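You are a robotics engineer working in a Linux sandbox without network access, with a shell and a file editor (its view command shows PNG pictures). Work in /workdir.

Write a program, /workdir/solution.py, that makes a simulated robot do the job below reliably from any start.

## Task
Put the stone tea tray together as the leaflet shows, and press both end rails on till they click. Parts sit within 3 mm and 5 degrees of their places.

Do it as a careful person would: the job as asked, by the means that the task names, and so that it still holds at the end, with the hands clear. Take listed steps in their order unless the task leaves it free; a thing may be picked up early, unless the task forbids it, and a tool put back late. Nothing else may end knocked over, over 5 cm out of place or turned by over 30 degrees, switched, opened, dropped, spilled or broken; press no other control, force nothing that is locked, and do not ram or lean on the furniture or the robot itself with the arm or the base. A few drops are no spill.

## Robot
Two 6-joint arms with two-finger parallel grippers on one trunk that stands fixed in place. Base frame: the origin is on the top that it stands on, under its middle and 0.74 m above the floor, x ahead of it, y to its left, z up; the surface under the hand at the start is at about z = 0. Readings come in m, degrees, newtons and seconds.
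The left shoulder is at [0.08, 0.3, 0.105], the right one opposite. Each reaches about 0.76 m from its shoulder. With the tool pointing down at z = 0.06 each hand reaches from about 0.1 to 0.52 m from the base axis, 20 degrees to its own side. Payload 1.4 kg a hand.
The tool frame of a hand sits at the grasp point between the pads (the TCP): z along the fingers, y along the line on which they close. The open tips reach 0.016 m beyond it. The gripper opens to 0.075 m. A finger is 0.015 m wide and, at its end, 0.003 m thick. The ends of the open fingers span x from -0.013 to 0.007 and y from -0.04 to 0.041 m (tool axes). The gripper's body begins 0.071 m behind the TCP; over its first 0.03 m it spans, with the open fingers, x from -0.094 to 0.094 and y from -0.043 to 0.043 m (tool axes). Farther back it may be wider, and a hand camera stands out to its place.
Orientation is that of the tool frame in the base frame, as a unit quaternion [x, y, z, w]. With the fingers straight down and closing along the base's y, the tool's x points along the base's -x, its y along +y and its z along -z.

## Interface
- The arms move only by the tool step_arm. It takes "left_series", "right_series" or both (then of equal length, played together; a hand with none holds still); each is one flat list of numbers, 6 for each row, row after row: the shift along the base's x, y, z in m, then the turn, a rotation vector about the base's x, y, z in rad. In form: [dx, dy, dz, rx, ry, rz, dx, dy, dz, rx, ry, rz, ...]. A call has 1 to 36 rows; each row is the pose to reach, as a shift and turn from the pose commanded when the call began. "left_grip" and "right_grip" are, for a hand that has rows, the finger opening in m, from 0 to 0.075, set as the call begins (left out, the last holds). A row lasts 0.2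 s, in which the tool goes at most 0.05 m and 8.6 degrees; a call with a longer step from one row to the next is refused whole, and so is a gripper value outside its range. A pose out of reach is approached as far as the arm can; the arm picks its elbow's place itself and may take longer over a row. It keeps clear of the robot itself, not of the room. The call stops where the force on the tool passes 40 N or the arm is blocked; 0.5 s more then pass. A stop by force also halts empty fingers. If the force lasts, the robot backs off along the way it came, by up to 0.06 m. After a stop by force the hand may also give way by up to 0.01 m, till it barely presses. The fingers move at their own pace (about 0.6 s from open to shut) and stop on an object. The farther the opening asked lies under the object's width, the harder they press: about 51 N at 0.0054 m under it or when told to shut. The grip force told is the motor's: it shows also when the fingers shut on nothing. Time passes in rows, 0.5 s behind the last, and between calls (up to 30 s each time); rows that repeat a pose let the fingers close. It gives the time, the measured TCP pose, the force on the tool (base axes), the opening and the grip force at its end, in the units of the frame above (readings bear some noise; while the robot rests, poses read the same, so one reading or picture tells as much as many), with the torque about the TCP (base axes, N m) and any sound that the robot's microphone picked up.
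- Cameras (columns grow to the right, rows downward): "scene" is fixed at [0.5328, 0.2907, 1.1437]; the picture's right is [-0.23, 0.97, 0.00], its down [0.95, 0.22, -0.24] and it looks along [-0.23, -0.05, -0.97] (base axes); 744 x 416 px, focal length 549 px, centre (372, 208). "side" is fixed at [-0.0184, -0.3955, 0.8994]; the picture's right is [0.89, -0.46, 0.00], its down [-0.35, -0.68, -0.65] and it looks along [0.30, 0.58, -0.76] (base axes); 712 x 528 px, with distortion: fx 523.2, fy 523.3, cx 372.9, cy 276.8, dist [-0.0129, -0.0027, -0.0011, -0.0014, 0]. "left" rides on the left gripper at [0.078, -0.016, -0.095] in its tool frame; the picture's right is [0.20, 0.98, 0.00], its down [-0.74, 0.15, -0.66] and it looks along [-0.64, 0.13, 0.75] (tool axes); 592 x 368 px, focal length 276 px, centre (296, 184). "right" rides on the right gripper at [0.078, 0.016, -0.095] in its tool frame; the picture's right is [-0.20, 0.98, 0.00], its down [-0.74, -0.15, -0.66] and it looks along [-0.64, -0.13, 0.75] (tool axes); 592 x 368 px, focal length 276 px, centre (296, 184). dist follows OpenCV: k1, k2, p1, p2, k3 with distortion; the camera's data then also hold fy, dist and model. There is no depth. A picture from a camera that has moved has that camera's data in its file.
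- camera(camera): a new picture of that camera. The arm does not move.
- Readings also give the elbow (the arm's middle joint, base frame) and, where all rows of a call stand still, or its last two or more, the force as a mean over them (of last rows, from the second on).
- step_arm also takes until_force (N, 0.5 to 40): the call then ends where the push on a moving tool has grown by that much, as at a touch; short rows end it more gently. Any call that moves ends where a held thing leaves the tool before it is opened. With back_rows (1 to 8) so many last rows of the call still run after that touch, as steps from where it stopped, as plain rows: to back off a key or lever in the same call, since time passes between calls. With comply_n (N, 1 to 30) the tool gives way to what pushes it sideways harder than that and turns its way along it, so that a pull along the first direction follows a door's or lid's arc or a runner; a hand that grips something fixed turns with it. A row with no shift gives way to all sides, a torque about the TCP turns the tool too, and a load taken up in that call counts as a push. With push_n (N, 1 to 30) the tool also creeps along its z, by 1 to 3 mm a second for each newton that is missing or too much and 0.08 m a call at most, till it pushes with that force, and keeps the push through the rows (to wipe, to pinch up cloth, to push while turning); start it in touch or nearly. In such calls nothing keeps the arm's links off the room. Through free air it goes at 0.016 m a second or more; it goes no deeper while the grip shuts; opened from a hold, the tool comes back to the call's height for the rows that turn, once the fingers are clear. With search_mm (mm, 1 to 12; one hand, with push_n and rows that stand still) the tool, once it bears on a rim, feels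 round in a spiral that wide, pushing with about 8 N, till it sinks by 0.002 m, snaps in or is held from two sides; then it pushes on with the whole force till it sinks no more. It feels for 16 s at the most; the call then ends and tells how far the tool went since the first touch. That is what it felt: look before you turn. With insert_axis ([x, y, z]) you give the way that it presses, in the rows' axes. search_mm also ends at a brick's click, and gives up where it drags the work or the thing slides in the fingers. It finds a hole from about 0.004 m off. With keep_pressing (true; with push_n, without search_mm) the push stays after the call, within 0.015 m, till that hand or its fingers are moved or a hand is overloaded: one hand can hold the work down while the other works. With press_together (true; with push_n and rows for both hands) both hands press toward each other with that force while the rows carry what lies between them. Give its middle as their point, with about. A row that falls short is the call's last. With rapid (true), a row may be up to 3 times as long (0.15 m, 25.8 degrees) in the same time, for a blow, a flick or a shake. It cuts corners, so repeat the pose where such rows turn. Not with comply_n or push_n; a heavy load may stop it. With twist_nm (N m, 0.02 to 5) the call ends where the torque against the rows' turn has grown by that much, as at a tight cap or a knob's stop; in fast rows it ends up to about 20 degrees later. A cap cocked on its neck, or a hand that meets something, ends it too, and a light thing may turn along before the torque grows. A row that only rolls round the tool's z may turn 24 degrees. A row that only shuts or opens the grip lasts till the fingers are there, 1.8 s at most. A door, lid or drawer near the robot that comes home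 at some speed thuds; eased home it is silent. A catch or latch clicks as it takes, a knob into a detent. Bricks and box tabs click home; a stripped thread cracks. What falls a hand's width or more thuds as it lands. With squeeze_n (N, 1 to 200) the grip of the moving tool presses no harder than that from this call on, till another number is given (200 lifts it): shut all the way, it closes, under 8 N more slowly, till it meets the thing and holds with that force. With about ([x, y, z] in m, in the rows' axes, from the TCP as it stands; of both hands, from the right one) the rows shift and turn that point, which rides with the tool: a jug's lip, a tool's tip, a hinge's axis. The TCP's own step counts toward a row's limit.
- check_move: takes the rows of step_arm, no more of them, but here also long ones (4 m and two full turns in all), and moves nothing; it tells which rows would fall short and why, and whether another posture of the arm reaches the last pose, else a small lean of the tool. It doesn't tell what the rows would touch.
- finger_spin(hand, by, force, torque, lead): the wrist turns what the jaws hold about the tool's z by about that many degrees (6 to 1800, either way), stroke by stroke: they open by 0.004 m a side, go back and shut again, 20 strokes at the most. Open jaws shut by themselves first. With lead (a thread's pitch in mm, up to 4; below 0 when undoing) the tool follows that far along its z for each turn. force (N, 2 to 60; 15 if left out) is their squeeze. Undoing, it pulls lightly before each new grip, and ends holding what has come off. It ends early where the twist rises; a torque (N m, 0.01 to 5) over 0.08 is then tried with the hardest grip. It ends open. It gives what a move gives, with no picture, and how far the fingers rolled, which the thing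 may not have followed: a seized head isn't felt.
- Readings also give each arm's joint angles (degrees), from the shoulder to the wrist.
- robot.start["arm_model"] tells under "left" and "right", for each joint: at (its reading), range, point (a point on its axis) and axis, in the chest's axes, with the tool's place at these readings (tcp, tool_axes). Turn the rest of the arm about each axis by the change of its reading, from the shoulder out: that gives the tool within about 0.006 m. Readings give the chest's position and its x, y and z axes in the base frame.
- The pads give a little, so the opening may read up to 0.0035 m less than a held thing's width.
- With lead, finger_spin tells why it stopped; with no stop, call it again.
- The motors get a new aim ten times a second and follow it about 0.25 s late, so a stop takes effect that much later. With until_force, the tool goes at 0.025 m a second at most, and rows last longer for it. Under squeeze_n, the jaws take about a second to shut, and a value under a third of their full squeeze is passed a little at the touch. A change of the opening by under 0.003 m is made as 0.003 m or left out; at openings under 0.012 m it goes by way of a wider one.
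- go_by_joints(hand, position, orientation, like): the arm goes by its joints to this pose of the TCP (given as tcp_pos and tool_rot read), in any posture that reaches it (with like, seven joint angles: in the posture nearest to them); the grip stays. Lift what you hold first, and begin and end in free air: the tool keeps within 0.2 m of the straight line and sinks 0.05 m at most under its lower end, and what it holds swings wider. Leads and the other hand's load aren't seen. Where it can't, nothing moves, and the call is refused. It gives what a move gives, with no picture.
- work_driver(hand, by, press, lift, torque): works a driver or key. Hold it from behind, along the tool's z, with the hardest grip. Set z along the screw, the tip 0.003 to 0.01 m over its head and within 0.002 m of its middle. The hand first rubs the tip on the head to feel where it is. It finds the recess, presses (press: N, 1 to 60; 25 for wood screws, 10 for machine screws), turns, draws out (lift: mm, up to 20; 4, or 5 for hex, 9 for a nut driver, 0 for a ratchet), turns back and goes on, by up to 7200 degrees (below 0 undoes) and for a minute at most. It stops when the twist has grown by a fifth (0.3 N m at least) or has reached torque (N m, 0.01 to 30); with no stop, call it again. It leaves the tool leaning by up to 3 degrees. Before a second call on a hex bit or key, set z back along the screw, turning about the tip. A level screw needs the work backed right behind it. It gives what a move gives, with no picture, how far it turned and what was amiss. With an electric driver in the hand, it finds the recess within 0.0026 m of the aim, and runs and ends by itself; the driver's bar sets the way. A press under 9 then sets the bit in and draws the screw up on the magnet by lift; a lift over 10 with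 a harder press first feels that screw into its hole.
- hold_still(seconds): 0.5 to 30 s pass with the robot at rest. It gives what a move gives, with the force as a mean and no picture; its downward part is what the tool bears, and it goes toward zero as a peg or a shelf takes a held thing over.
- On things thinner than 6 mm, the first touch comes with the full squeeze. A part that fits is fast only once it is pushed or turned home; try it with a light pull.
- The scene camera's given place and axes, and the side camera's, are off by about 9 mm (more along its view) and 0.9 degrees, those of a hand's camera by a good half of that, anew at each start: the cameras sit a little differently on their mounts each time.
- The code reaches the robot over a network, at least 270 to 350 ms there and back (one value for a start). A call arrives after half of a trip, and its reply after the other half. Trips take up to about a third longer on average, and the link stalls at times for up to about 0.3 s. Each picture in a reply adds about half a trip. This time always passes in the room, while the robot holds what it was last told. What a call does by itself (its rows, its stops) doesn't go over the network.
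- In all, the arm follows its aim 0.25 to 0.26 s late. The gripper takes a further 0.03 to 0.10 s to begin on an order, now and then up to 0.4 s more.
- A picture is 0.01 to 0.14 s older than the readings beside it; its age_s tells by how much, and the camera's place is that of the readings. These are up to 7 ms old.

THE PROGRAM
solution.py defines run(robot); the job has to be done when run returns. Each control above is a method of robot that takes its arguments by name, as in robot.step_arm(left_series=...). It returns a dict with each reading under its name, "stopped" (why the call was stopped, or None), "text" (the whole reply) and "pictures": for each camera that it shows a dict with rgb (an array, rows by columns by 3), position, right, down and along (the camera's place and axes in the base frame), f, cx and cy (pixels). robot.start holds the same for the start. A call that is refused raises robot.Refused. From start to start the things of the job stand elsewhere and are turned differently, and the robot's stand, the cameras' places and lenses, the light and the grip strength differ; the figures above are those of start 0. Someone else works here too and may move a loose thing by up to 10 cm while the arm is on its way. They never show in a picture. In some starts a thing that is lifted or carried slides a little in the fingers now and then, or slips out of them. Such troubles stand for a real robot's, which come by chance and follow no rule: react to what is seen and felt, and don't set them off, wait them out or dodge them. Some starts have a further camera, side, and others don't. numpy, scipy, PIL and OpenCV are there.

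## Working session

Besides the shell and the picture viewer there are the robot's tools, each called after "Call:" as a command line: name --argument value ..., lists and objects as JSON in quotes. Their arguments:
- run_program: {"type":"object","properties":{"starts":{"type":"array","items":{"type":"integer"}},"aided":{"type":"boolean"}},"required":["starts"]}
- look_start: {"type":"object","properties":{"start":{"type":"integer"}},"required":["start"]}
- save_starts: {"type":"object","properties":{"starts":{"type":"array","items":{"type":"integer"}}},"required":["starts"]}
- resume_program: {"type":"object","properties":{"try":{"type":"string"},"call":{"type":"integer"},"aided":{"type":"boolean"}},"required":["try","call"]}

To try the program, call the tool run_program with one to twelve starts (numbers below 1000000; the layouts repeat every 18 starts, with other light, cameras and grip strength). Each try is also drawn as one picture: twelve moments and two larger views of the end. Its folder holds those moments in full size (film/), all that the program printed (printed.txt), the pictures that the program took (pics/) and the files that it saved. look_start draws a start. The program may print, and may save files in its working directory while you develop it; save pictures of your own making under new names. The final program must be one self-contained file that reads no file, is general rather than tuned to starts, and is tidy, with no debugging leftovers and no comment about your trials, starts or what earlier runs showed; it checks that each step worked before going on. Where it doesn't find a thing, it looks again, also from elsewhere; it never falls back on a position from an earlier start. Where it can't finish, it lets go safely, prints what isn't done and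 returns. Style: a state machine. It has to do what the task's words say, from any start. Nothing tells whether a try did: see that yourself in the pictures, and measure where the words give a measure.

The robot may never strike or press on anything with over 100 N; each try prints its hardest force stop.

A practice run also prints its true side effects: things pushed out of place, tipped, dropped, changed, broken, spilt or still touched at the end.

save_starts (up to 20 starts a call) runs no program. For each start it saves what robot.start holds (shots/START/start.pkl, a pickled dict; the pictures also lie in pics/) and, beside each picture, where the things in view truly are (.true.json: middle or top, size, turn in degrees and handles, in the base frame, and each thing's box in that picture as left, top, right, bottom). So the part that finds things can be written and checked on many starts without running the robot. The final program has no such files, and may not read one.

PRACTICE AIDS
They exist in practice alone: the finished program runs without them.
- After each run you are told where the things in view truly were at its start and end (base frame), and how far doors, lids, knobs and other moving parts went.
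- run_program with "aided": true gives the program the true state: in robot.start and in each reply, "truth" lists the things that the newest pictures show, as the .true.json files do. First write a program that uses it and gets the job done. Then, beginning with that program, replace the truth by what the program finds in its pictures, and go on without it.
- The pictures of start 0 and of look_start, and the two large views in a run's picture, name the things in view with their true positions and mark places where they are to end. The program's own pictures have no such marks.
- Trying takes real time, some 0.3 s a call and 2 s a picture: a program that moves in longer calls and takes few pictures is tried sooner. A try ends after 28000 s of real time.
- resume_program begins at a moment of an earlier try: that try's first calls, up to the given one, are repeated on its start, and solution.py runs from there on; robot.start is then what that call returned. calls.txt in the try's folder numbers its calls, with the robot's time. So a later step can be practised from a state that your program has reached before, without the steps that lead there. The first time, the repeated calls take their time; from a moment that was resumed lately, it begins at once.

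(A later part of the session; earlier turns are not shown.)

View /workdir/viz/a.png

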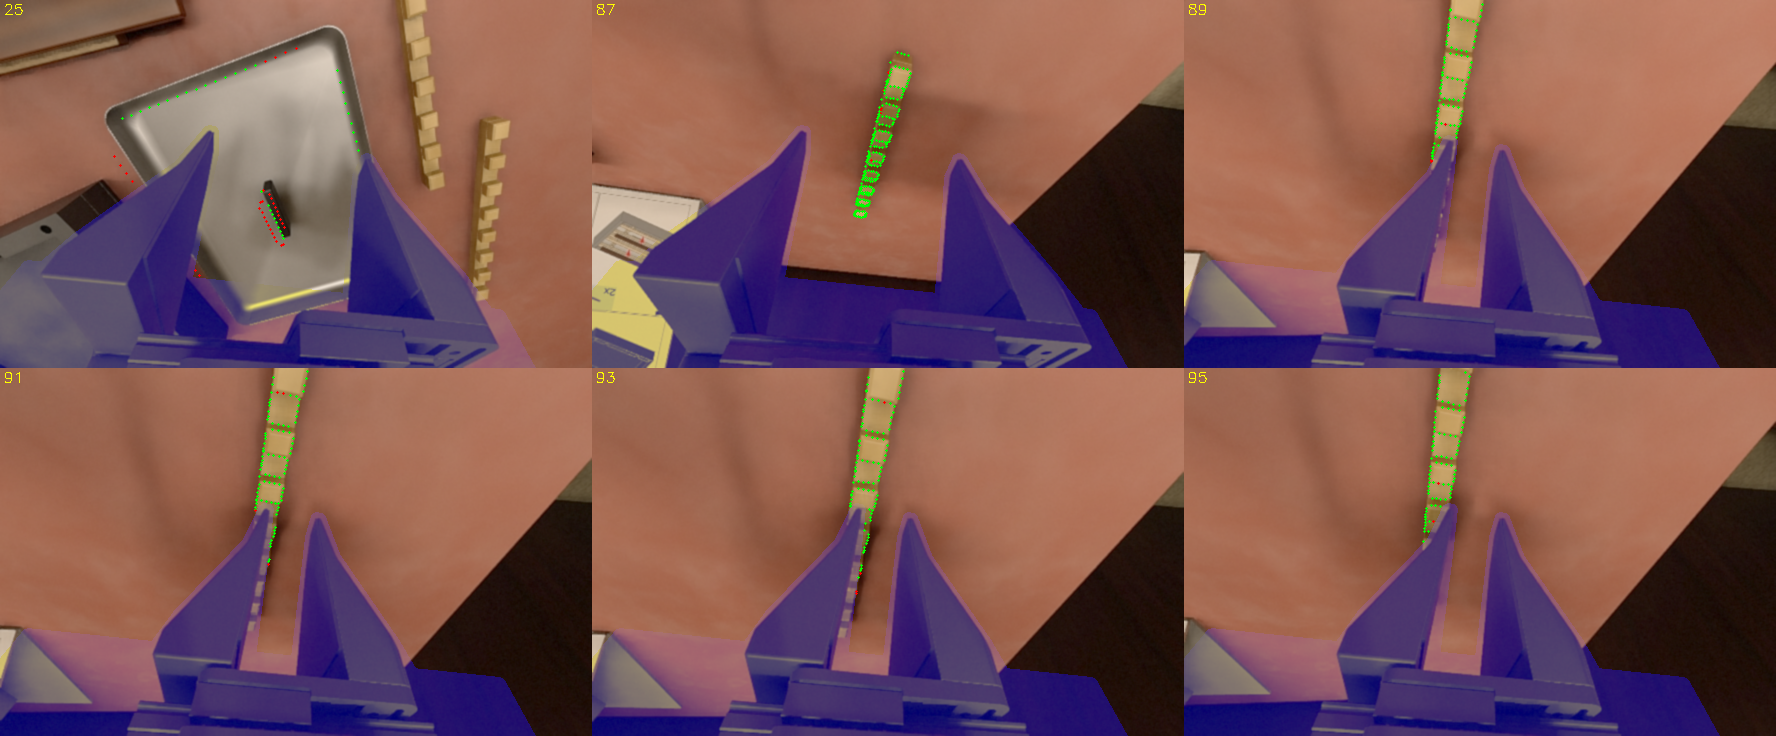

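```bash
cd /workdir && wc -l src/* && cat src/a_geom* src/b_shapes* src/c_vision*
```

```text
  291 src/a_geom.py
  182 src/b_shapes.py
  167 src/c_vision.py
  205 src/d_survey.py
  165 src/e_arm.py
  180 src/f_plan.py
  122 src/g_senses.py
  362 src/h_job.py
 1674 total
"""Puts the stone tea tray together: drip pan, bearers, pale slats, dark slats, end rails.

Lengths are in metres and joint angles in degrees; poses are 4 x 4 matrices, and small
changes of a pose are 6-vectors (shift, rotation vector). A Kalman filter holds the poses
of all things and cameras together with the errors of the arms, and every picture feeds it
through a match of model edges. The job itself is the state machine `Assembly`.
"""
import itertools
from collections import namedtuple
from dataclasses import dataclass

import cv2
import numpy as np
from scipy.ndimage import gaussian_filter1d
from scipy.spatial.transform import Rotation

MM = 1e-3
DEG = np.pi / 180
cv2.setNumThreads(1)


# ---------------------------------------------------------------- poses

def pose(position=(0, 0, 0), rotation=np.eye(3)):
    T = np.eye(4)
    T[:3, :3], T[:3, 3] = rotation, position
    return T


def shift(x=0.0, y=0.0, z=0.0):
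    return pose((x, y, z))


def turn(axis, degrees):
    """Rotation about the x, y or z axis."""
    i, j = {"x": (1, 2), "y": (2, 0), "z": (0, 1)}[axis]
    T = np.eye(4)
    T[i, i] = T[j, j] = np.cos(degrees * DEG)
    T[j, i] = np.sin(degrees * DEG)
    T[i, j] = -T[j, i]
    return T


def inverse(T):
    return pose(-T[:3, :3].T @ T[:3, 3], T[:3, :3].T)


def exp(step):
    return pose(step[:3], cv2.Rodrigues(np.array(step[3:], float))[0])


def log(T):
    return np.concatenate([T[:3, 3], Rotation.from_matrix(T[:3, :3]).as_rotvec()])


def apply(T, points):
    return np.asarray(points) @ T[:3, :3].T + T[:3, 3]


def adjoint(T):
    """Carries a small change of pose from the axes of T to the axes that T is given in."""
    x, y, z = T[:3, 3]
    A = np.zeros((6, 6))
    A[:3, :3] = A[3:, 3:] = T[:3, :3]
    A[:3, 3:] = np.array([[0, -z, y], [z, 0, -x], [-y, x, 0]]) @ T[:3, :3]
    return A


def heading(T):
    return np.arctan2(T[1, 0], T[0, 0]) / DEG


def spread(x=0.0, y=0.0, z=0.0, roll=0.0, pitch=0.0, yaw=0.0):
    """Standard deviations of a pose, from millimetres and degrees."""
    return np.array([x * MM, y * MM, z * MM, roll * DEG, pitch * DEG, yaw * DEG])


def covariance(sigma):
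    """From standard deviations, or from a matrix whose columns are independent deviations."""
    return np.diag(np.square(sigma)) if np.ndim(sigma) == 1 else sigma @ sigma.T


# ---------------------------------------------------------------- arm kinematics

SIDE = {"left": 1, "right": -1}
DOWN = np.diag([-1.0, 1.0, -1.0, 1.0])
TCP_FROM_WRIST = np.array([0.044, 0, 0.1663])
UPPER_ARM, FOREARM, ELBOW_OFFSET, WRIST_LINK = 0.264, 0.245, 0.06, 0.074
JOINT_MIN = np.array([-148.0, -88, 2, -88, -88, -118])
JOINT_MAX = np.array([148.0, 118, 175, 88, 88, 118])
JOINT_AXES = (2, 1, 1, 1, 0, 2)


def arm_base(hand):
    return shift(0.06, 0.3 * SIDE[hand], 0.105)


def links(base, q):
    """The frames of the six joints and, last, that of the tool."""
    steps = (turn("z", q[0]),
             shift(x=0.02) @ turn("y", q[1]),
             shift(z=UPPER_ARM) @ turn("y", q[2] - 90),
             shift(FOREARM, 0, ELBOW_OFFSET) @ turn("y", q[3] - 90),
             shift(z=-WRIST_LINK) @ turn("x", q[4]),
             turn("z", q[5]),
             DOWN @ pose(TCP_FROM_WRIST))
    return np.array(list(itertools.accumulate(steps, np.matmul, initial=base))[1:])


def solve_joints(base, T):
    """Joint angles for a tool pose, regardless of their limits; None if it is too far."""
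    T = inverse(base) @ T
    wrist = T[:3, 3] - T[:3, :3] @ TCP_FROM_WRIST
    swing = np.arctan2(wrist[1], wrist[0])
    R = turn("z", -swing / DEG) @ T @ DOWN
    pitch = np.arctan2(R[0, 2], R[2, 2])
    out = np.hypot(wrist[0], wrist[1]) - 0.02 + WRIST_LINK * np.sin(pitch)
    up = wrist[2] + WRIST_LINK * np.cos(pitch)
    lower = np.hypot(FOREARM, ELBOW_OFFSET)
    cosine = (out ** 2 + up ** 2 - UPPER_ARM ** 2 - lower ** 2) / (2 * UPPER_ARM * lower)
    if abs(cosine) > 0.97:
        return None
    bend = np.arccos(cosine)
    shoulder = np.arctan2(out, up) - np.arctan2(lower * np.sin(bend), UPPER_ARM + lower * cosine)
    elbow = bend + np.arctan2(ELBOW_OFFSET, FOREARM)
    return np.array([swing, shoulder, elbow, pitch + np.pi - shoulder - elbow,
                     -np.arcsin(np.clip(R[1, 2], -1, 1)), np.arctan2(R[1, 0], R[1, 1])]) / DEG


def joint_room(q):
    """Degrees left to the nearest joint limit."""
    return -np.inf if q is None else min((q - JOINT_MIN).min(), (JOINT_MAX - q).min())


def gravity_torques(frames):
    joints, axes = frames[:6, :3, 3], frames[range(6), :3, JOINT_AXES]
    centres = np.vstack([joints[0], (joints[1:4] + joints[2:5]) / 2, joints[4],
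                         apply(frames[6], (-0.035, 0, -0.09))])
    weights = 9.81 * np.triu(np.tile([0, 1.5, 1.0, 0.45, 0.4, 0.7], (6, 1)))
    levers = weights @ centres - weights.sum(1)[:, None] * joints
    return levers[:, 0] * axes[:, 1] - levers[:, 1] * axes[:, 0]


def camera_mount(hand):
    along = np.array([-0.6429, 0.1331 * SIDE[hand], 0.7543])
    along /= np.linalg.norm(along)
    right = np.array([along[1], -along[0], 0]) / np.hypot(along[0], along[1])
    return pose((0.078, -0.016 * SIDE[hand], -0.0945), np.column_stack([right, np.cross(along, right), along]))


# ---------------------------------------------------------------- the filter

class Filter:
    """Joint covariance of all that is estimated; each member keeps its own mean."""

    def __init__(self):
        self.cov = np.zeros((0, 0))
        self.members = []

    def enrol(self, member, sigma):
        size = len(self.cov)
        self.cov = np.pad(self.cov, (0, len(sigma)))
        self.members.append(member)
        member.slot = slice(size, size + len(sigma))
        self.blur(member.slot, sigma)

    def blur(self, slot, sigma):
        self.cov[slot, slot] += covariance(sigma)

    def fade(self, slot, keep):
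        self.cov[slot] *= np.reshape(keep, (-1, 1))
        self.cov[:, slot] *= keep

    def surprise(self, J, residual):
        return residual @ np.linalg.solve(J @ self.cov @ J.T + np.eye(len(J)), residual)

    def update(self, J, residual):
        """Takes in measurements whose noise has unit variance."""
        cross = self.cov @ J.T
        gain = np.linalg.solve(J @ cross + np.eye(len(J)), cross.T).T
        self.cov -= gain @ cross.T
        self.cov = (self.cov + self.cov.T) / 2
        step = gain @ residual
        for member in self.members:
            member.correct(step[member.slot])


class Frame:
    """An uncertain pose, given in the base frame or in a parent that carries it."""

    def __init__(self, estimate, local, sigma, parent=None):
        self.filter, self.local, self.parent = estimate, local, parent
        estimate.enrol(self, sigma)

    @property
    def world(self):
        return self.local if self.parent is None else self.parent.world @ self.local

    def jacobian(self):
        J = np.zeros((6, len(self.filter.cov))) if self.parent is None else self.parent.jacobian()
        J[:, self.slot] += adjoint(self.world)
        return J

    def against(self, other):
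        """Jacobian of this pose as seen from another frame, in its own axes."""
        return adjoint(inverse(self.world)) @ (self.jacobian() - (0 if other is None else other.jacobian()))

    def correct(self, step):
        self.local = self.local @ exp(step)

    def loosen(self, sigma):
        self.filter.blur(self.slot, sigma)

    def reset(self, local, sigma, parent=None):
        self.local, self.parent = local, parent
        self.filter.fade(self.slot, 0.0)
        self.loosen(sigma)

    def pin(self, local, sigma):
        """Takes in the knowledge that the pose is this one, as far as the deviations are finite."""
        J = np.zeros((6, len(self.filter.cov)))
        J[:, self.slot] = np.diag(1 / sigma)
        self.filter.update(J, log(inverse(self.local) @ local) / sigma)

    def attach(self, parent):
        """Hands the frame over to another parent without moving it."""
        change = np.eye(len(self.filter.cov))
        change[self.slot] = self.against(parent)
        self.filter.cov = change @ self.filter.cov @ change.T
        self.local = self.world if parent is None else inverse(parent.world) @ self.world
        self.parent = parent


class Tool:
    """Where the tool truly is for given joint readings.

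    Each joint has a fixed offset, a sag under gravity, a backlash, and a rest that changes
    whenever it moves.
    """
    REST = np.array([0.07, 0.04, 0.04, 0.06, 0.06, 0.06])
    DRIFT = np.array([0.01, 0.015, 0.015, 0.025, 0.025, 0.025])

    def __init__(self, estimate, hand, q):
        self.filter, self.q, self.slack = estimate, q, np.zeros(6)
        lean = exp([0, 0, 0, 0.25 * DEG * SIDE[hand], -0.75 * DEG, 0])
        self.base = Frame(estimate, arm_base(hand) @ lean, spread(6, 5, 3, 0.3, 0.3, 0))
        self.errors = np.array([np.zeros(6), [0, 0.035, 0.02, 0.3, 0.5, 0],
                                [-0.14, -0.04, -0.02, -0.02, -0.02, -0.02], np.zeros(6)])
        estimate.enrol(self, np.concatenate([[1, 0.7, 1.2, 3, 3, 3], [0, 0.03, 0.06, 0.3, 0.4, 0.1],
                                             [0.04, 0.02, 0.02, 0.02, 0.02, 0.02], self.REST]))
        self.correct(np.zeros(24))

    def correct(self, step):
        self.errors = self.errors + step.reshape(4, 6)
        self.frames = links(self.base.local, self.q + self.deviation(self.q))
        self.world = self.frames[6]

    def factors(self, q):
        return np.array([np.ones(6), gravity_torques(links(self.base.local, q)), self.slack, np.ones(6)])

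    def deviation(self, q):
        return (self.errors * self.factors(q)).sum(0)

    def twists(self):
        """Motion of the tool for one degree of each joint."""
        axes = self.frames[range(6), :3, JOINT_AXES]
        return np.hstack([np.cross(self.frames[:6, :3, 3], axes), axes]).T * DEG

    def jacobian(self):
        J = self.base.jacobian()
        J[:, self.slot] = np.tile(self.twists(), 4) * self.factors(self.q).ravel()
        return J

    def moved_to(self, q, slack=None):
        """Takes new joint readings; `slack` tells on which side the backlash now lies."""
        travel = q - self.q
        keep = np.exp(-np.abs(travel) / 0.6)
        rest = slice(self.slot.stop - 6, self.slot.stop)
        self.filter.fade(rest, keep)
        self.filter.blur(rest, self.REST * np.sqrt(1 - keep ** 2))
        self.filter.blur(slice(self.slot.start, self.slot.start + 6), self.DRIFT * np.sqrt(np.abs(travel).max() / 30))
        self.errors[3] *= keep
        self.q, self.slack = q, np.clip(self.slack + travel / 0.14, -1, 1) if slack is None else slack
        self.correct(np.zeros(24))

    def at(self, q):
        return links(self.base.local, q + self.deviation(q))[6]

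    def readings_for(self, T):
        q = solve_joints(self.base.local, T)
        return None if q is None else q - self.deviation(q - self.errors[0])


# ---------------------------------------------------------------- shapes

Edge = namedtuple("Edge", "start end inward on_top contrast")
UP = np.array([0.0, 0, 1])
RED, BLUE, YELLOW = np.array([1.0, 0, 0]), np.array([0.0, 0, 1]), np.array([0.0, 1, -1])
SIGNS = (1, -1)


class Shape:
    """Solid boxes and sampled edges of a thing, given in millimetres.

    The origin is the middle of the underside and x runs lengthwise. Each edge points inward
    to its own face; `contrast` tells whether that face has more (1) or less (-1) of the
    shape's colour than the table behind it, and a top face is lighter than the side below it.
    `vague` is how far the rounding of an edge may seem to shift it.
    """

    def __init__(self, boxes, edges, colour, vague=0.1):
        self.boxes = np.sort(np.array(boxes, float), axis=1) * MM
        self.low, self.high = self.boxes[:, 0].min(0), self.boxes[:, 1].max(0)
        self.colour, self.vague = colour, vague * MM
        rows = []
        for number, edge in enumerate(edges):
            start, run = np.array(edge.start, float), np.subtract(edge.end, edge.start)
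            length = np.linalg.norm(run)
            count = int(np.clip(length / 2.5, 1, 4 + length / 9))
            rows += [[*(start + run * (k + 1) / (count + 1)) * MM, *run / length, *edge.inward,
                      edge.on_top, edge.contrast, number] for k in range(count)]
        rows = np.array(rows).reshape(-1, 12)
        self.points, self.directions, self.inward = rows[:, :3], rows[:, 3:6], rows[:, 6:9]
        self.on_top, self.contrast, self.edge = rows[:, 9] > 0, rows[:, 10], rows[:, 11].astype(int)


def outline(x0, x1, y, z, contrast, on_top=True, hollow=False, corner=0):
    """The edges of a level rectangle: of a top face, of a hole in one, or of a foot."""
    sense = -1 if hollow else 1
    sides = [((x0 + corner, s * y, z), (x1 - corner, s * y, z), (0, -s * sense, 0)) for s in SIGNS]
    ends = [((x, corner - y, z), (x, y - corner, z), (s * sense, 0, 0)) for x, s in ((x0, 1), (x1, -1))]
    return [Edge(a, b, inward if on_top else UP, on_top, contrast) for a, b, inward in sides + ends]


def bar_shape(length, width, height, bevel, colour, contrast):
    x, y = length / 2, width / 2
    edges = outline(-x, x, y - bevel, height, contrast) + outline(-x, x, y, 1, 0, on_top=False)
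    return Shape([[(-x, -y, 0), (x, y, height)]], edges, colour, 0.15 + bevel / 3)


def bearer_shape():
    ends = [-95.5] + [notch + s * 7 for notch in range(-75, 76, 25) for s in (-1, 1)] + [95.5]
    boxes, edges = [[(-95.5, -6, 0), (95.5, 6, 11)]], outline(-95.5, 95.5, 6, 2.2, 0, on_top=False)
    for x0, x1 in zip(ends[::2], ends[1::2]):
        boxes.append([(x0, -6, 11), (x1, 6, 17.8)])
        edges += outline(x0, x1, 6, 17.8, 1)
    for x0, x1 in zip(ends[1::2], ends[2::2]):
        edges += outline(x0, x1, 6, 11, 1)
    return Shape(boxes, edges, YELLOW)


def pan_shape():
    boxes = [[(-118, -85, 0), (118, 85, 2)], [(-24, -4, 2), (24, 4, 20)]]
    boxes += [[(117 * s, -75, 0), (118 * s, 75, 18)] for s in SIGNS]
    boxes += [[(-108, 84 * s, 0), (108, 85 * s, 18)] for s in SIGNS]
    rim = [edge._replace(on_top=False) for edge in outline(-118, 118, 85, 18, 1, corner=14)]
    fin = outline(-23.6, 23.6, 3.6, 20, -1, corner=1) + outline(-24, 24, 4, 2, -1, on_top=False, corner=1)
    return Shape(boxes, rim + fin, BLUE, 0.3)


def tray_shape():
    boxes = [[(-135, -102, 0), (135, 102, 8)]]
    edges = outline(-135, 135, 102, 54, -1) + outline(-135, 135, 102, 2.3, -1, on_top=False)
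    for s in SIGNS:
        boxes += [[(121 * s, -102, 0), (135 * s, 102, 54)], [(-135, 88 * s, 0), (135, 102 * s, 30)],
                  [(-135, 96 * s, 0), (135, 102 * s, 54)]]
        edges.append(Edge((121 * s, -88, 54), (121 * s, 88, 54), (s, 0, 0), True, 0))
        for x0, x1 in ((-121, -76.5), (-63.5, 63.5), (76.5, 121)):
            boxes.append([(x0, 88 * s, 0), (x1, 102 * s, 54)])
            edges.append(Edge((x0, 88 * s, 54), (x1, 88 * s, 54), (0, s, 0), True, 0))
        for t in SIGNS:
            edges.append(Edge((135 * t, 102 * s, 2), (135 * t, 102 * s, 54), (-t, -s, 0), False, 0))
            edges.append(Edge((63.5 * t, 96 * s, 54), (76.5 * t, 96 * s, 54), (0, s, 0), True, 1))
            edges += [Edge((x * t, 88 * s, 54), (x * t, 96 * s, 54), (side * t, 0, 0), True, 1)
                      for x, side in ((63.5, -1), (76.5, 1))]
            for out in (turn("z", angle)[:3, 0] for angle in range(0, 360, 60)):
                rim = np.array([120 * t, 95 * s, 54]) + 3.4 * out
                edges.append(Edge(rim - np.cross(UP, out), rim + np.cross(UP, out), out, True, 1))
    return Shape(boxes, edges, RED)


FINGER_OUTER = np.array([(6.0, 3.1, 13.0), (6.2, 7.5, -12.0), (6.2, 23.0, -49.1), (3.0, 26.4, -56.6)])
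FINGER_INNER = np.array([(-7.3, 0, 11.8), (-17.6, 0.05, 0.7), (-35.3, 1.3, -19.2)])
FINGER_SOLIDS = (np.vstack([FINGER_OUTER[:2], FINGER_INNER[:2], (6, 0, 16), (6, 3, 16), (-7, 0, 16), (6, 0, -12)]),
                 np.vstack([FINGER_OUTER[1:], FINGER_INNER[1:], (6, 0, -12), (7, 0, -62), (7, 26, -62),
                            (-70, 1.5, -60)]))
PALM = np.array(list(itertools.product((-60, 7.5), (-66, 66), (-60, -85))))


def finger_shape(gap):
    edges = []
    for s in SIGNS:
        outer, inner = ((line + (0, gap / 2 / MM, 0)) * (1, s, 1) for line in (FINGER_OUTER, FINGER_INNER))
        edges += [Edge(a, b, (0, -s, 0), False, -1) for a, b in zip(outer, outer[1:])]
        if gap > 0.05:
            edges += [Edge(a, b, (0, s, 0), False, -1) for a, b in zip(inner, inner[1:])]
    return Shape([[(0, 0, 0), (0, 0, 0)]], edges, RED, 0)


@dataclass
class Grip:
    """How a part is taken: how far from its middle, how far above its underside, and its width there."""
    offsets: tuple
    depth: float
    width: float


@dataclass
class Stroke:
    """A stage of putting a part in. In so many rows it comes to `goal`: the heights of its leading
    and its trailing end above the seat, and its shift towards the leading end. Meanwhile it feels
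    for its opening in waves along it, across it and about the leading end, given as (width, rows)."""
    rows: int
    goal: tuple
    along: tuple = (0, 1)
    across: tuple = (0, 1)
    about: tuple = (0, 1)


@dataclass
class Fit:
    """How a part goes in: the tray guides it from `entry` above its seat, and it comes to rest
    at `rest` with `play` to each side."""
    entry: float
    rest: float
    play: float
    strokes: tuple


@dataclass(eq=False)
class Kind:
    """A sort of thing, the height at which it lies about, and its seats in the tray."""
    name: str
    shape: Shape
    rest: float = 0
    grip: Grip = None
    fit: Fit = None
    seats: list = ()


def notches(*numbers):
    return [shift(0, (number - 4) * 25 * MM, 41 * MM) for number in numbers]


def crosswise(x, z):
    return [shift(s * x * MM, 0, z * MM) @ turn("z", 90) for s in SIGNS]


PAN_FIT = Fit(46 * MM, 0, 3 * MM, (Stroke(0, (48, 48, 0)), Stroke(7, (37, 37, 0), (1.5, 7), (1.5, 5))))
BEARER_FIT = Fit(24 * MM, 0, 0.5 * MM, (Stroke(0, (26, 30, -2.5)),
                                        Stroke(18, (17, 28, -2.5), across=(3, 7)),
                                        Stroke(3, (17, 26, 2)),
                                        Stroke(18, (13, 16, 1.5), about=(1.1, 7))))
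SLAT_FIT = Fit(13 * MM, 0, 1 * MM, (Stroke(0, (15, 19, -4)),
                                    Stroke(3, (8, 18, -4)),
                                    Stroke(3, (8, 17, 3)),
                                    Stroke(4, (8, 9, 3)),
                                    Stroke(16, (0, 2, 0), across=(2, 7), about=(0.5, 11))))
RAIL_FIT = Fit(11 * MM, 1.5 * MM, 0.4 * MM, (Stroke(0, (11.5, 18, -1.3)),
                                             Stroke(64, (5, 18, -1.3), (4.2, 7), (3, 30)),
                                             Stroke(3, (4, 13, -0.5)),
                                             Stroke(32, (2, 3, 0), (0.9, 5), about=(1.2, 8))))
SLAT_GRIP = Grip((0,), 3.5 * MM, 13 * MM)
RAIL_GRIP = Grip((45 * MM, 70 * MM, -45 * MM, -70 * MM), 4 * MM, 30 * MM)
TRAY = Kind("stone tray", tray_shape())
LEAFLET = Kind("leaflet", Shape([[(0, -210, 0), (120, 210, 330)]], [], BLUE))
BLOCK = Kind("rail block", bar_shape(110, 40, 14, 0, YELLOW, 1))
PAN = Kind("drip pan", pan_shape(), 0, Grip((0,), 6 * MM, 8 * MM), PAN_FIT, [shift(z=8.3 * MM)])
BEARER = Kind("bearer", bearer_shape(), 0, Grip((37.5 * MM,), 4 * MM, 12 * MM), BEARER_FIT, crosswise(70, 30))
PALE_SLAT = Kind("pale slat", bar_shape(240, 13, 13, 0, YELLOW, 1), 0, SLAT_GRIP, SLAT_FIT, notches(1, 3, 4, 5, 7))
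DARK_SLAT = Kind("dark slat", bar_shape(240, 13, 13, 0.15, RED, -1), 0, SLAT_GRIP, SLAT_FIT, notches(2, 6))
RAIL = Kind("end rail", bar_shape(204, 30, 12, 0.35, RED, -1), 13 * MM, RAIL_GRIP, RAIL_FIT, crosswise(120, 54))
LEAFLET_STEPS = (PAN, BEARER, PALE_SLAT, DARK_SLAT, RAIL)


# ---------------------------------------------------------------- matching edges in a picture

Match = namedtuple("Match", "rows residual quality ends count pose")
EDGE_LEVEL = 8.0


def picture_pose(picture):
    axes = np.column_stack([picture[name] for name in ("right", "down", "along")])
    return pose(picture["position"], Rotation.from_matrix(axes).as_matrix())


class View:
    """One picture, the frame of the camera that took it, and a mask of what the robot hides."""

    def __init__(self, picture, camera):
        self.camera, self.focal = camera, picture["f"]
        self.centre = np.array([picture["cx"], picture["cy"]]) - 0.5
        self.image = cv2.GaussianBlur(picture["rgb"].astype(np.float32), (0, 0), 0.6)
        self.hidden = np.zeros(self.image.shape[:2], np.uint8)

    def project(self, points):
        return self.focal * points[..., :2] / np.maximum(points[..., 2:], 1e-3) + self.centre

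    def shows(self, pixels, border=3):
        size = np.array(self.hidden.shape[::-1]) - 1
        index = np.clip(pixels, 0, size).round().astype(int)
        inside = ((pixels > border) & (pixels < size - border)).all(-1)
        return inside & (self.hidden[index[..., 1], index[..., 0]] == 0)

    def hide(self, points, margin):
        """Masks the convex outline of points that are given in the camera's frame."""
        hull = cv2.convexHull(self.project(points).clip(-5000, 5000).round().astype(np.int32))
        cv2.fillConvexPoly(self.hidden, hull, 1)
        cv2.polylines(self.hidden, [hull], True, 1, 2 * margin + 1)

    def sample(self, pixels):
        return cv2.remap(self.image, pixels.astype(np.float32), None, cv2.INTER_LINEAR,
                         borderMode=cv2.BORDER_REPLICATE)


def blocked(eye, points, boxes, grow):
    """Which lines of sight from the eye to the points pass through one of the boxes."""
    rays = (points - eye)[:, None]
    rays = np.where(np.abs(rays) < 1e-9, 1e-9, rays)
    a, b = (boxes[:, 0] - grow - eye) / rays, (boxes[:, 1] + grow - eye) / rays
    enter, leave = np.minimum(a, b).max(-1), np.maximum(a, b).min(-1)
    return ((enter < leave) & (enter < 1) & (leave > 0)).any(1)


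class Matcher:
    """Finds the pose of a shape in a view, near a predicted pose of known covariance."""

    def __init__(self, view, shape, predicted, cov, blockers=(), on_table=True):
        self.view, self.shape, self.predicted, self.on_table = view, shape, predicted, on_table
        self.cov = cov + np.diag(spread(0.05, 0.05, 0.05, 0.01, 0.01, 0.01) ** 2)
        self.stiffness = np.linalg.inv(self.cov)
        self.clear = np.ones(len(shape.points), bool)
        for seen, boxes in blockers:
            points = apply(inverse(seen) @ predicted, shape.points)
            self.clear &= ~blocked(inverse(seen)[:3, 3], points, boxes, 0.8 * MM)

    def visible(self, T):
        points = apply(T, self.shape.points)
        shown = self.clear & (points[:, 2] > 0.03) & self.view.shows(self.view.project(points))
        shown[shown] = ~blocked(inverse(T)[:3, 3], self.shape.points[shown], self.shape.boxes, -0.15 * MM)
        return np.flatnonzero(shown)

    def geometry(self, T, chosen):
        """Pixels of the samples, their edges' normals, and how a change of pose moves them across."""
        own = self.shape.points[chosen]
        points = apply(T, own)
        pixels = self.view.project(points)
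        tangents = self.view.project(apply(T, own + 1e-4 * self.shape.directions[chosen])) - pixels
        normals = tangents[:, ::-1] * (-1, 1) / (np.linalg.norm(tangents, axis=1, keepdims=True) + 1e-12)
        depth = points[:, 2:]
        pull = np.hstack([normals, -(normals * points[:, :2]).sum(1, keepdims=True) / depth])
        pull = self.view.focal / depth * pull @ T[:3, :3]
        return pixels, normals, np.hstack([pull, np.cross(own, pull)])

    def strengths(self, T, chosen, pixels, normals, J, reach):
        """Edge strength across each sample, in steps of half a pixel."""
        shape = self.shape
        offsets = np.arange(-reach - 1, reach + 1.01, 0.5)
        grid = pixels[:, None] + offsets[:, None] * normals[:, None]
        tangents = (normals[:, ::-1] * (1, -1))[:, None]
        colours = sum(self.view.sample(grid + k * tangents) for k in (-1.5, 0, 1.5)) / 3
        change = colours[:, 3:-1] - colours[:, 1:-3]
        strength = np.linalg.norm(change, axis=-1) / np.sqrt(colours[:, 2:-2].mean(-1) / 200 + 0.25)
        inward, contrast = shape.inward[chosen], shape.contrast[chosen]
        crease = shape.on_top[chosen] & (((inverse(T)[:3, 3] - shape.points[chosen]) * inward).sum(1) < 0)
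        expected = np.where(crease, 1, contrast if self.on_table else np.maximum(contrast, 0))
        expected = expected * np.sign((J[:, :3] * inward).sum(1))
        signed = np.where(crease[:, None], change.sum(-1), change @ shape.colour) * expected[:, None]
        return offsets[2:-2], np.where(signed < 0, 0.15, 1) * strength, self.view.shows(grid[:, 2:-2], 1)

    def search(self, T, scale, random):
        """Coarse-to-fine random search among the poses that the covariance allows."""
        chosen = self.visible(T)
        if len(chosen) < 8:
            return T
        chosen = chosen[::1 + len(chosen) // 250]
        pixels, normals, J = self.geometry(T, chosen)
        root = np.linalg.cholesky(self.cov) * scale
        reach = int(np.clip(3 * np.percentile(np.linalg.norm(J @ root, axis=1), 95), 4, 60))
        offsets, strength, shown = self.strengths(T, chosen, pixels, normals, J, reach)
        score = shown * strength ** 2 / (strength ** 2 + 4 * EDGE_LEVEL ** 2)
        score = np.pad(score - 0.7 * gaussian_filter1d(score, 16, axis=1), ((0, 0), (1, 1)))
        score *= (6 / np.bincount(self.shape.edge[chosen])[self.shape.edge[chosen]].clip(3, 20))[:, None] ** 0.5
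        so_far = log(inverse(self.predicted) @ T)
        steps = np.vstack([np.zeros(6), random.normal(size=(2500, 6)) @ root.T * 1.2])
        blur = reach / 10
        for _ in range(6):
            blurred = gaussian_filter1d(score, max(1, 2 * blur), axis=1) * max(1, blur) ** 0.7
            index = ((steps @ J.T + reach) * 2 + 1.5).astype(int).clip(0, len(offsets) + 1)
            total = blurred[np.arange(len(J)), index].sum(1)
            total -= 0.4 * (((steps + so_far) @ self.stiffness) * (steps + so_far)).sum(1)
            best = steps[np.argsort(-total)[:25]]
            near = np.linalg.cholesky(np.linalg.inv(2 * self.stiffness + 5 * J.T @ J / len(J) / max(blur, 0.5) ** 2))
            steps = np.vstack([best, np.repeat(best, 32, 0) + random.normal(size=(800, 6)) @ near.T])
            blur *= 0.6
        return T @ exp(best[0])

    def refine(self, T):
        """Pulls each sample to its nearest edge; gives what the picture alone says of the pose."""
        for tolerance in (2.5, 1.7, 1.2, 1.0, 0.8):
            chosen = self.visible(T)
            if len(chosen) < 8:
                return None
            pixels, normals, J = self.geometry(T, chosen)
            offsets, strength, shown = self.strengths(T, chosen, pixels, normals, J, 6)
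            before, middle, after = strength[:, :-2], strength[:, 1:-1], strength[:, 2:]
            sure = (middle > before) & (middle >= after) & shown[:, :-2] & shown[:, 2:]
            sure = sure * middle ** 2 / (middle ** 2 + EDGE_LEVEL ** 2)
            peak = np.arange(len(J)), (sure / (1 + (offsets[1:-1] / tolerance / 1.5) ** 2)).argmax(1)
            bulge = np.minimum((before - 2 * middle + after)[peak], -1e-6)
            found = offsets[1:-1][peak[1]] + 0.25 * np.clip((before - after)[peak] / bulge, -1, 1)
            edge = self.shape.edge[chosen]
            vague = self.shape.vague * self.view.focal / apply(T, self.shape.points[chosen])[:, 2]
            so_far, step = log(inverse(self.predicted) @ T), np.zeros(6)
            for _ in range(3):
                miss = found - J @ step
                support = sure[peak] / (1 + miss ** 2 / (tolerance ** 2 + 2 * vague ** 2)) ** 2
                weight = support / (0.3 + (0.035 + vague ** 2) * np.bincount(edge, support)[edge])
                information, pull = (J.T * weight) @ J, (J.T * weight) @ found
                step = np.linalg.solve(information + self.stiffness, pull - self.stiffness @ so_far)
            T = T @ exp(step)
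        values, vectors = np.linalg.eigh(information)
        values = np.sqrt(values.clip(1e-3))
        rows = values[:, None] * vectors.T
        agrees = sure[peak] * (np.abs(miss) < np.hypot(1.25, 2 * vague))
        across = np.abs(self.shape.directions[chosen, 1]) > 0.9
        ends = agrees[across].mean() if across.sum() > 2 else None
        self.detail = (chosen, pixels, normals, found, miss, agrees, J)
        return Match(rows, vectors.T @ pull / values + rows @ so_far, agrees.mean(), ends, len(chosen), T)

    def run(self):
        T, random = self.predicted, np.random.default_rng(0)
        chosen = self.visible(T)
        if len(chosen) < 8:
            return None
        J = self.geometry(T, chosen)[2]
        doubt = np.sqrt(((J @ self.cov) * J).sum(1).max())
        for scale in (1, 0.6, 0.3)[:np.searchsorted((1.2, 3, 10), doubt)]:
            T = self.search(T, scale, random)
        return self.refine(T)
```

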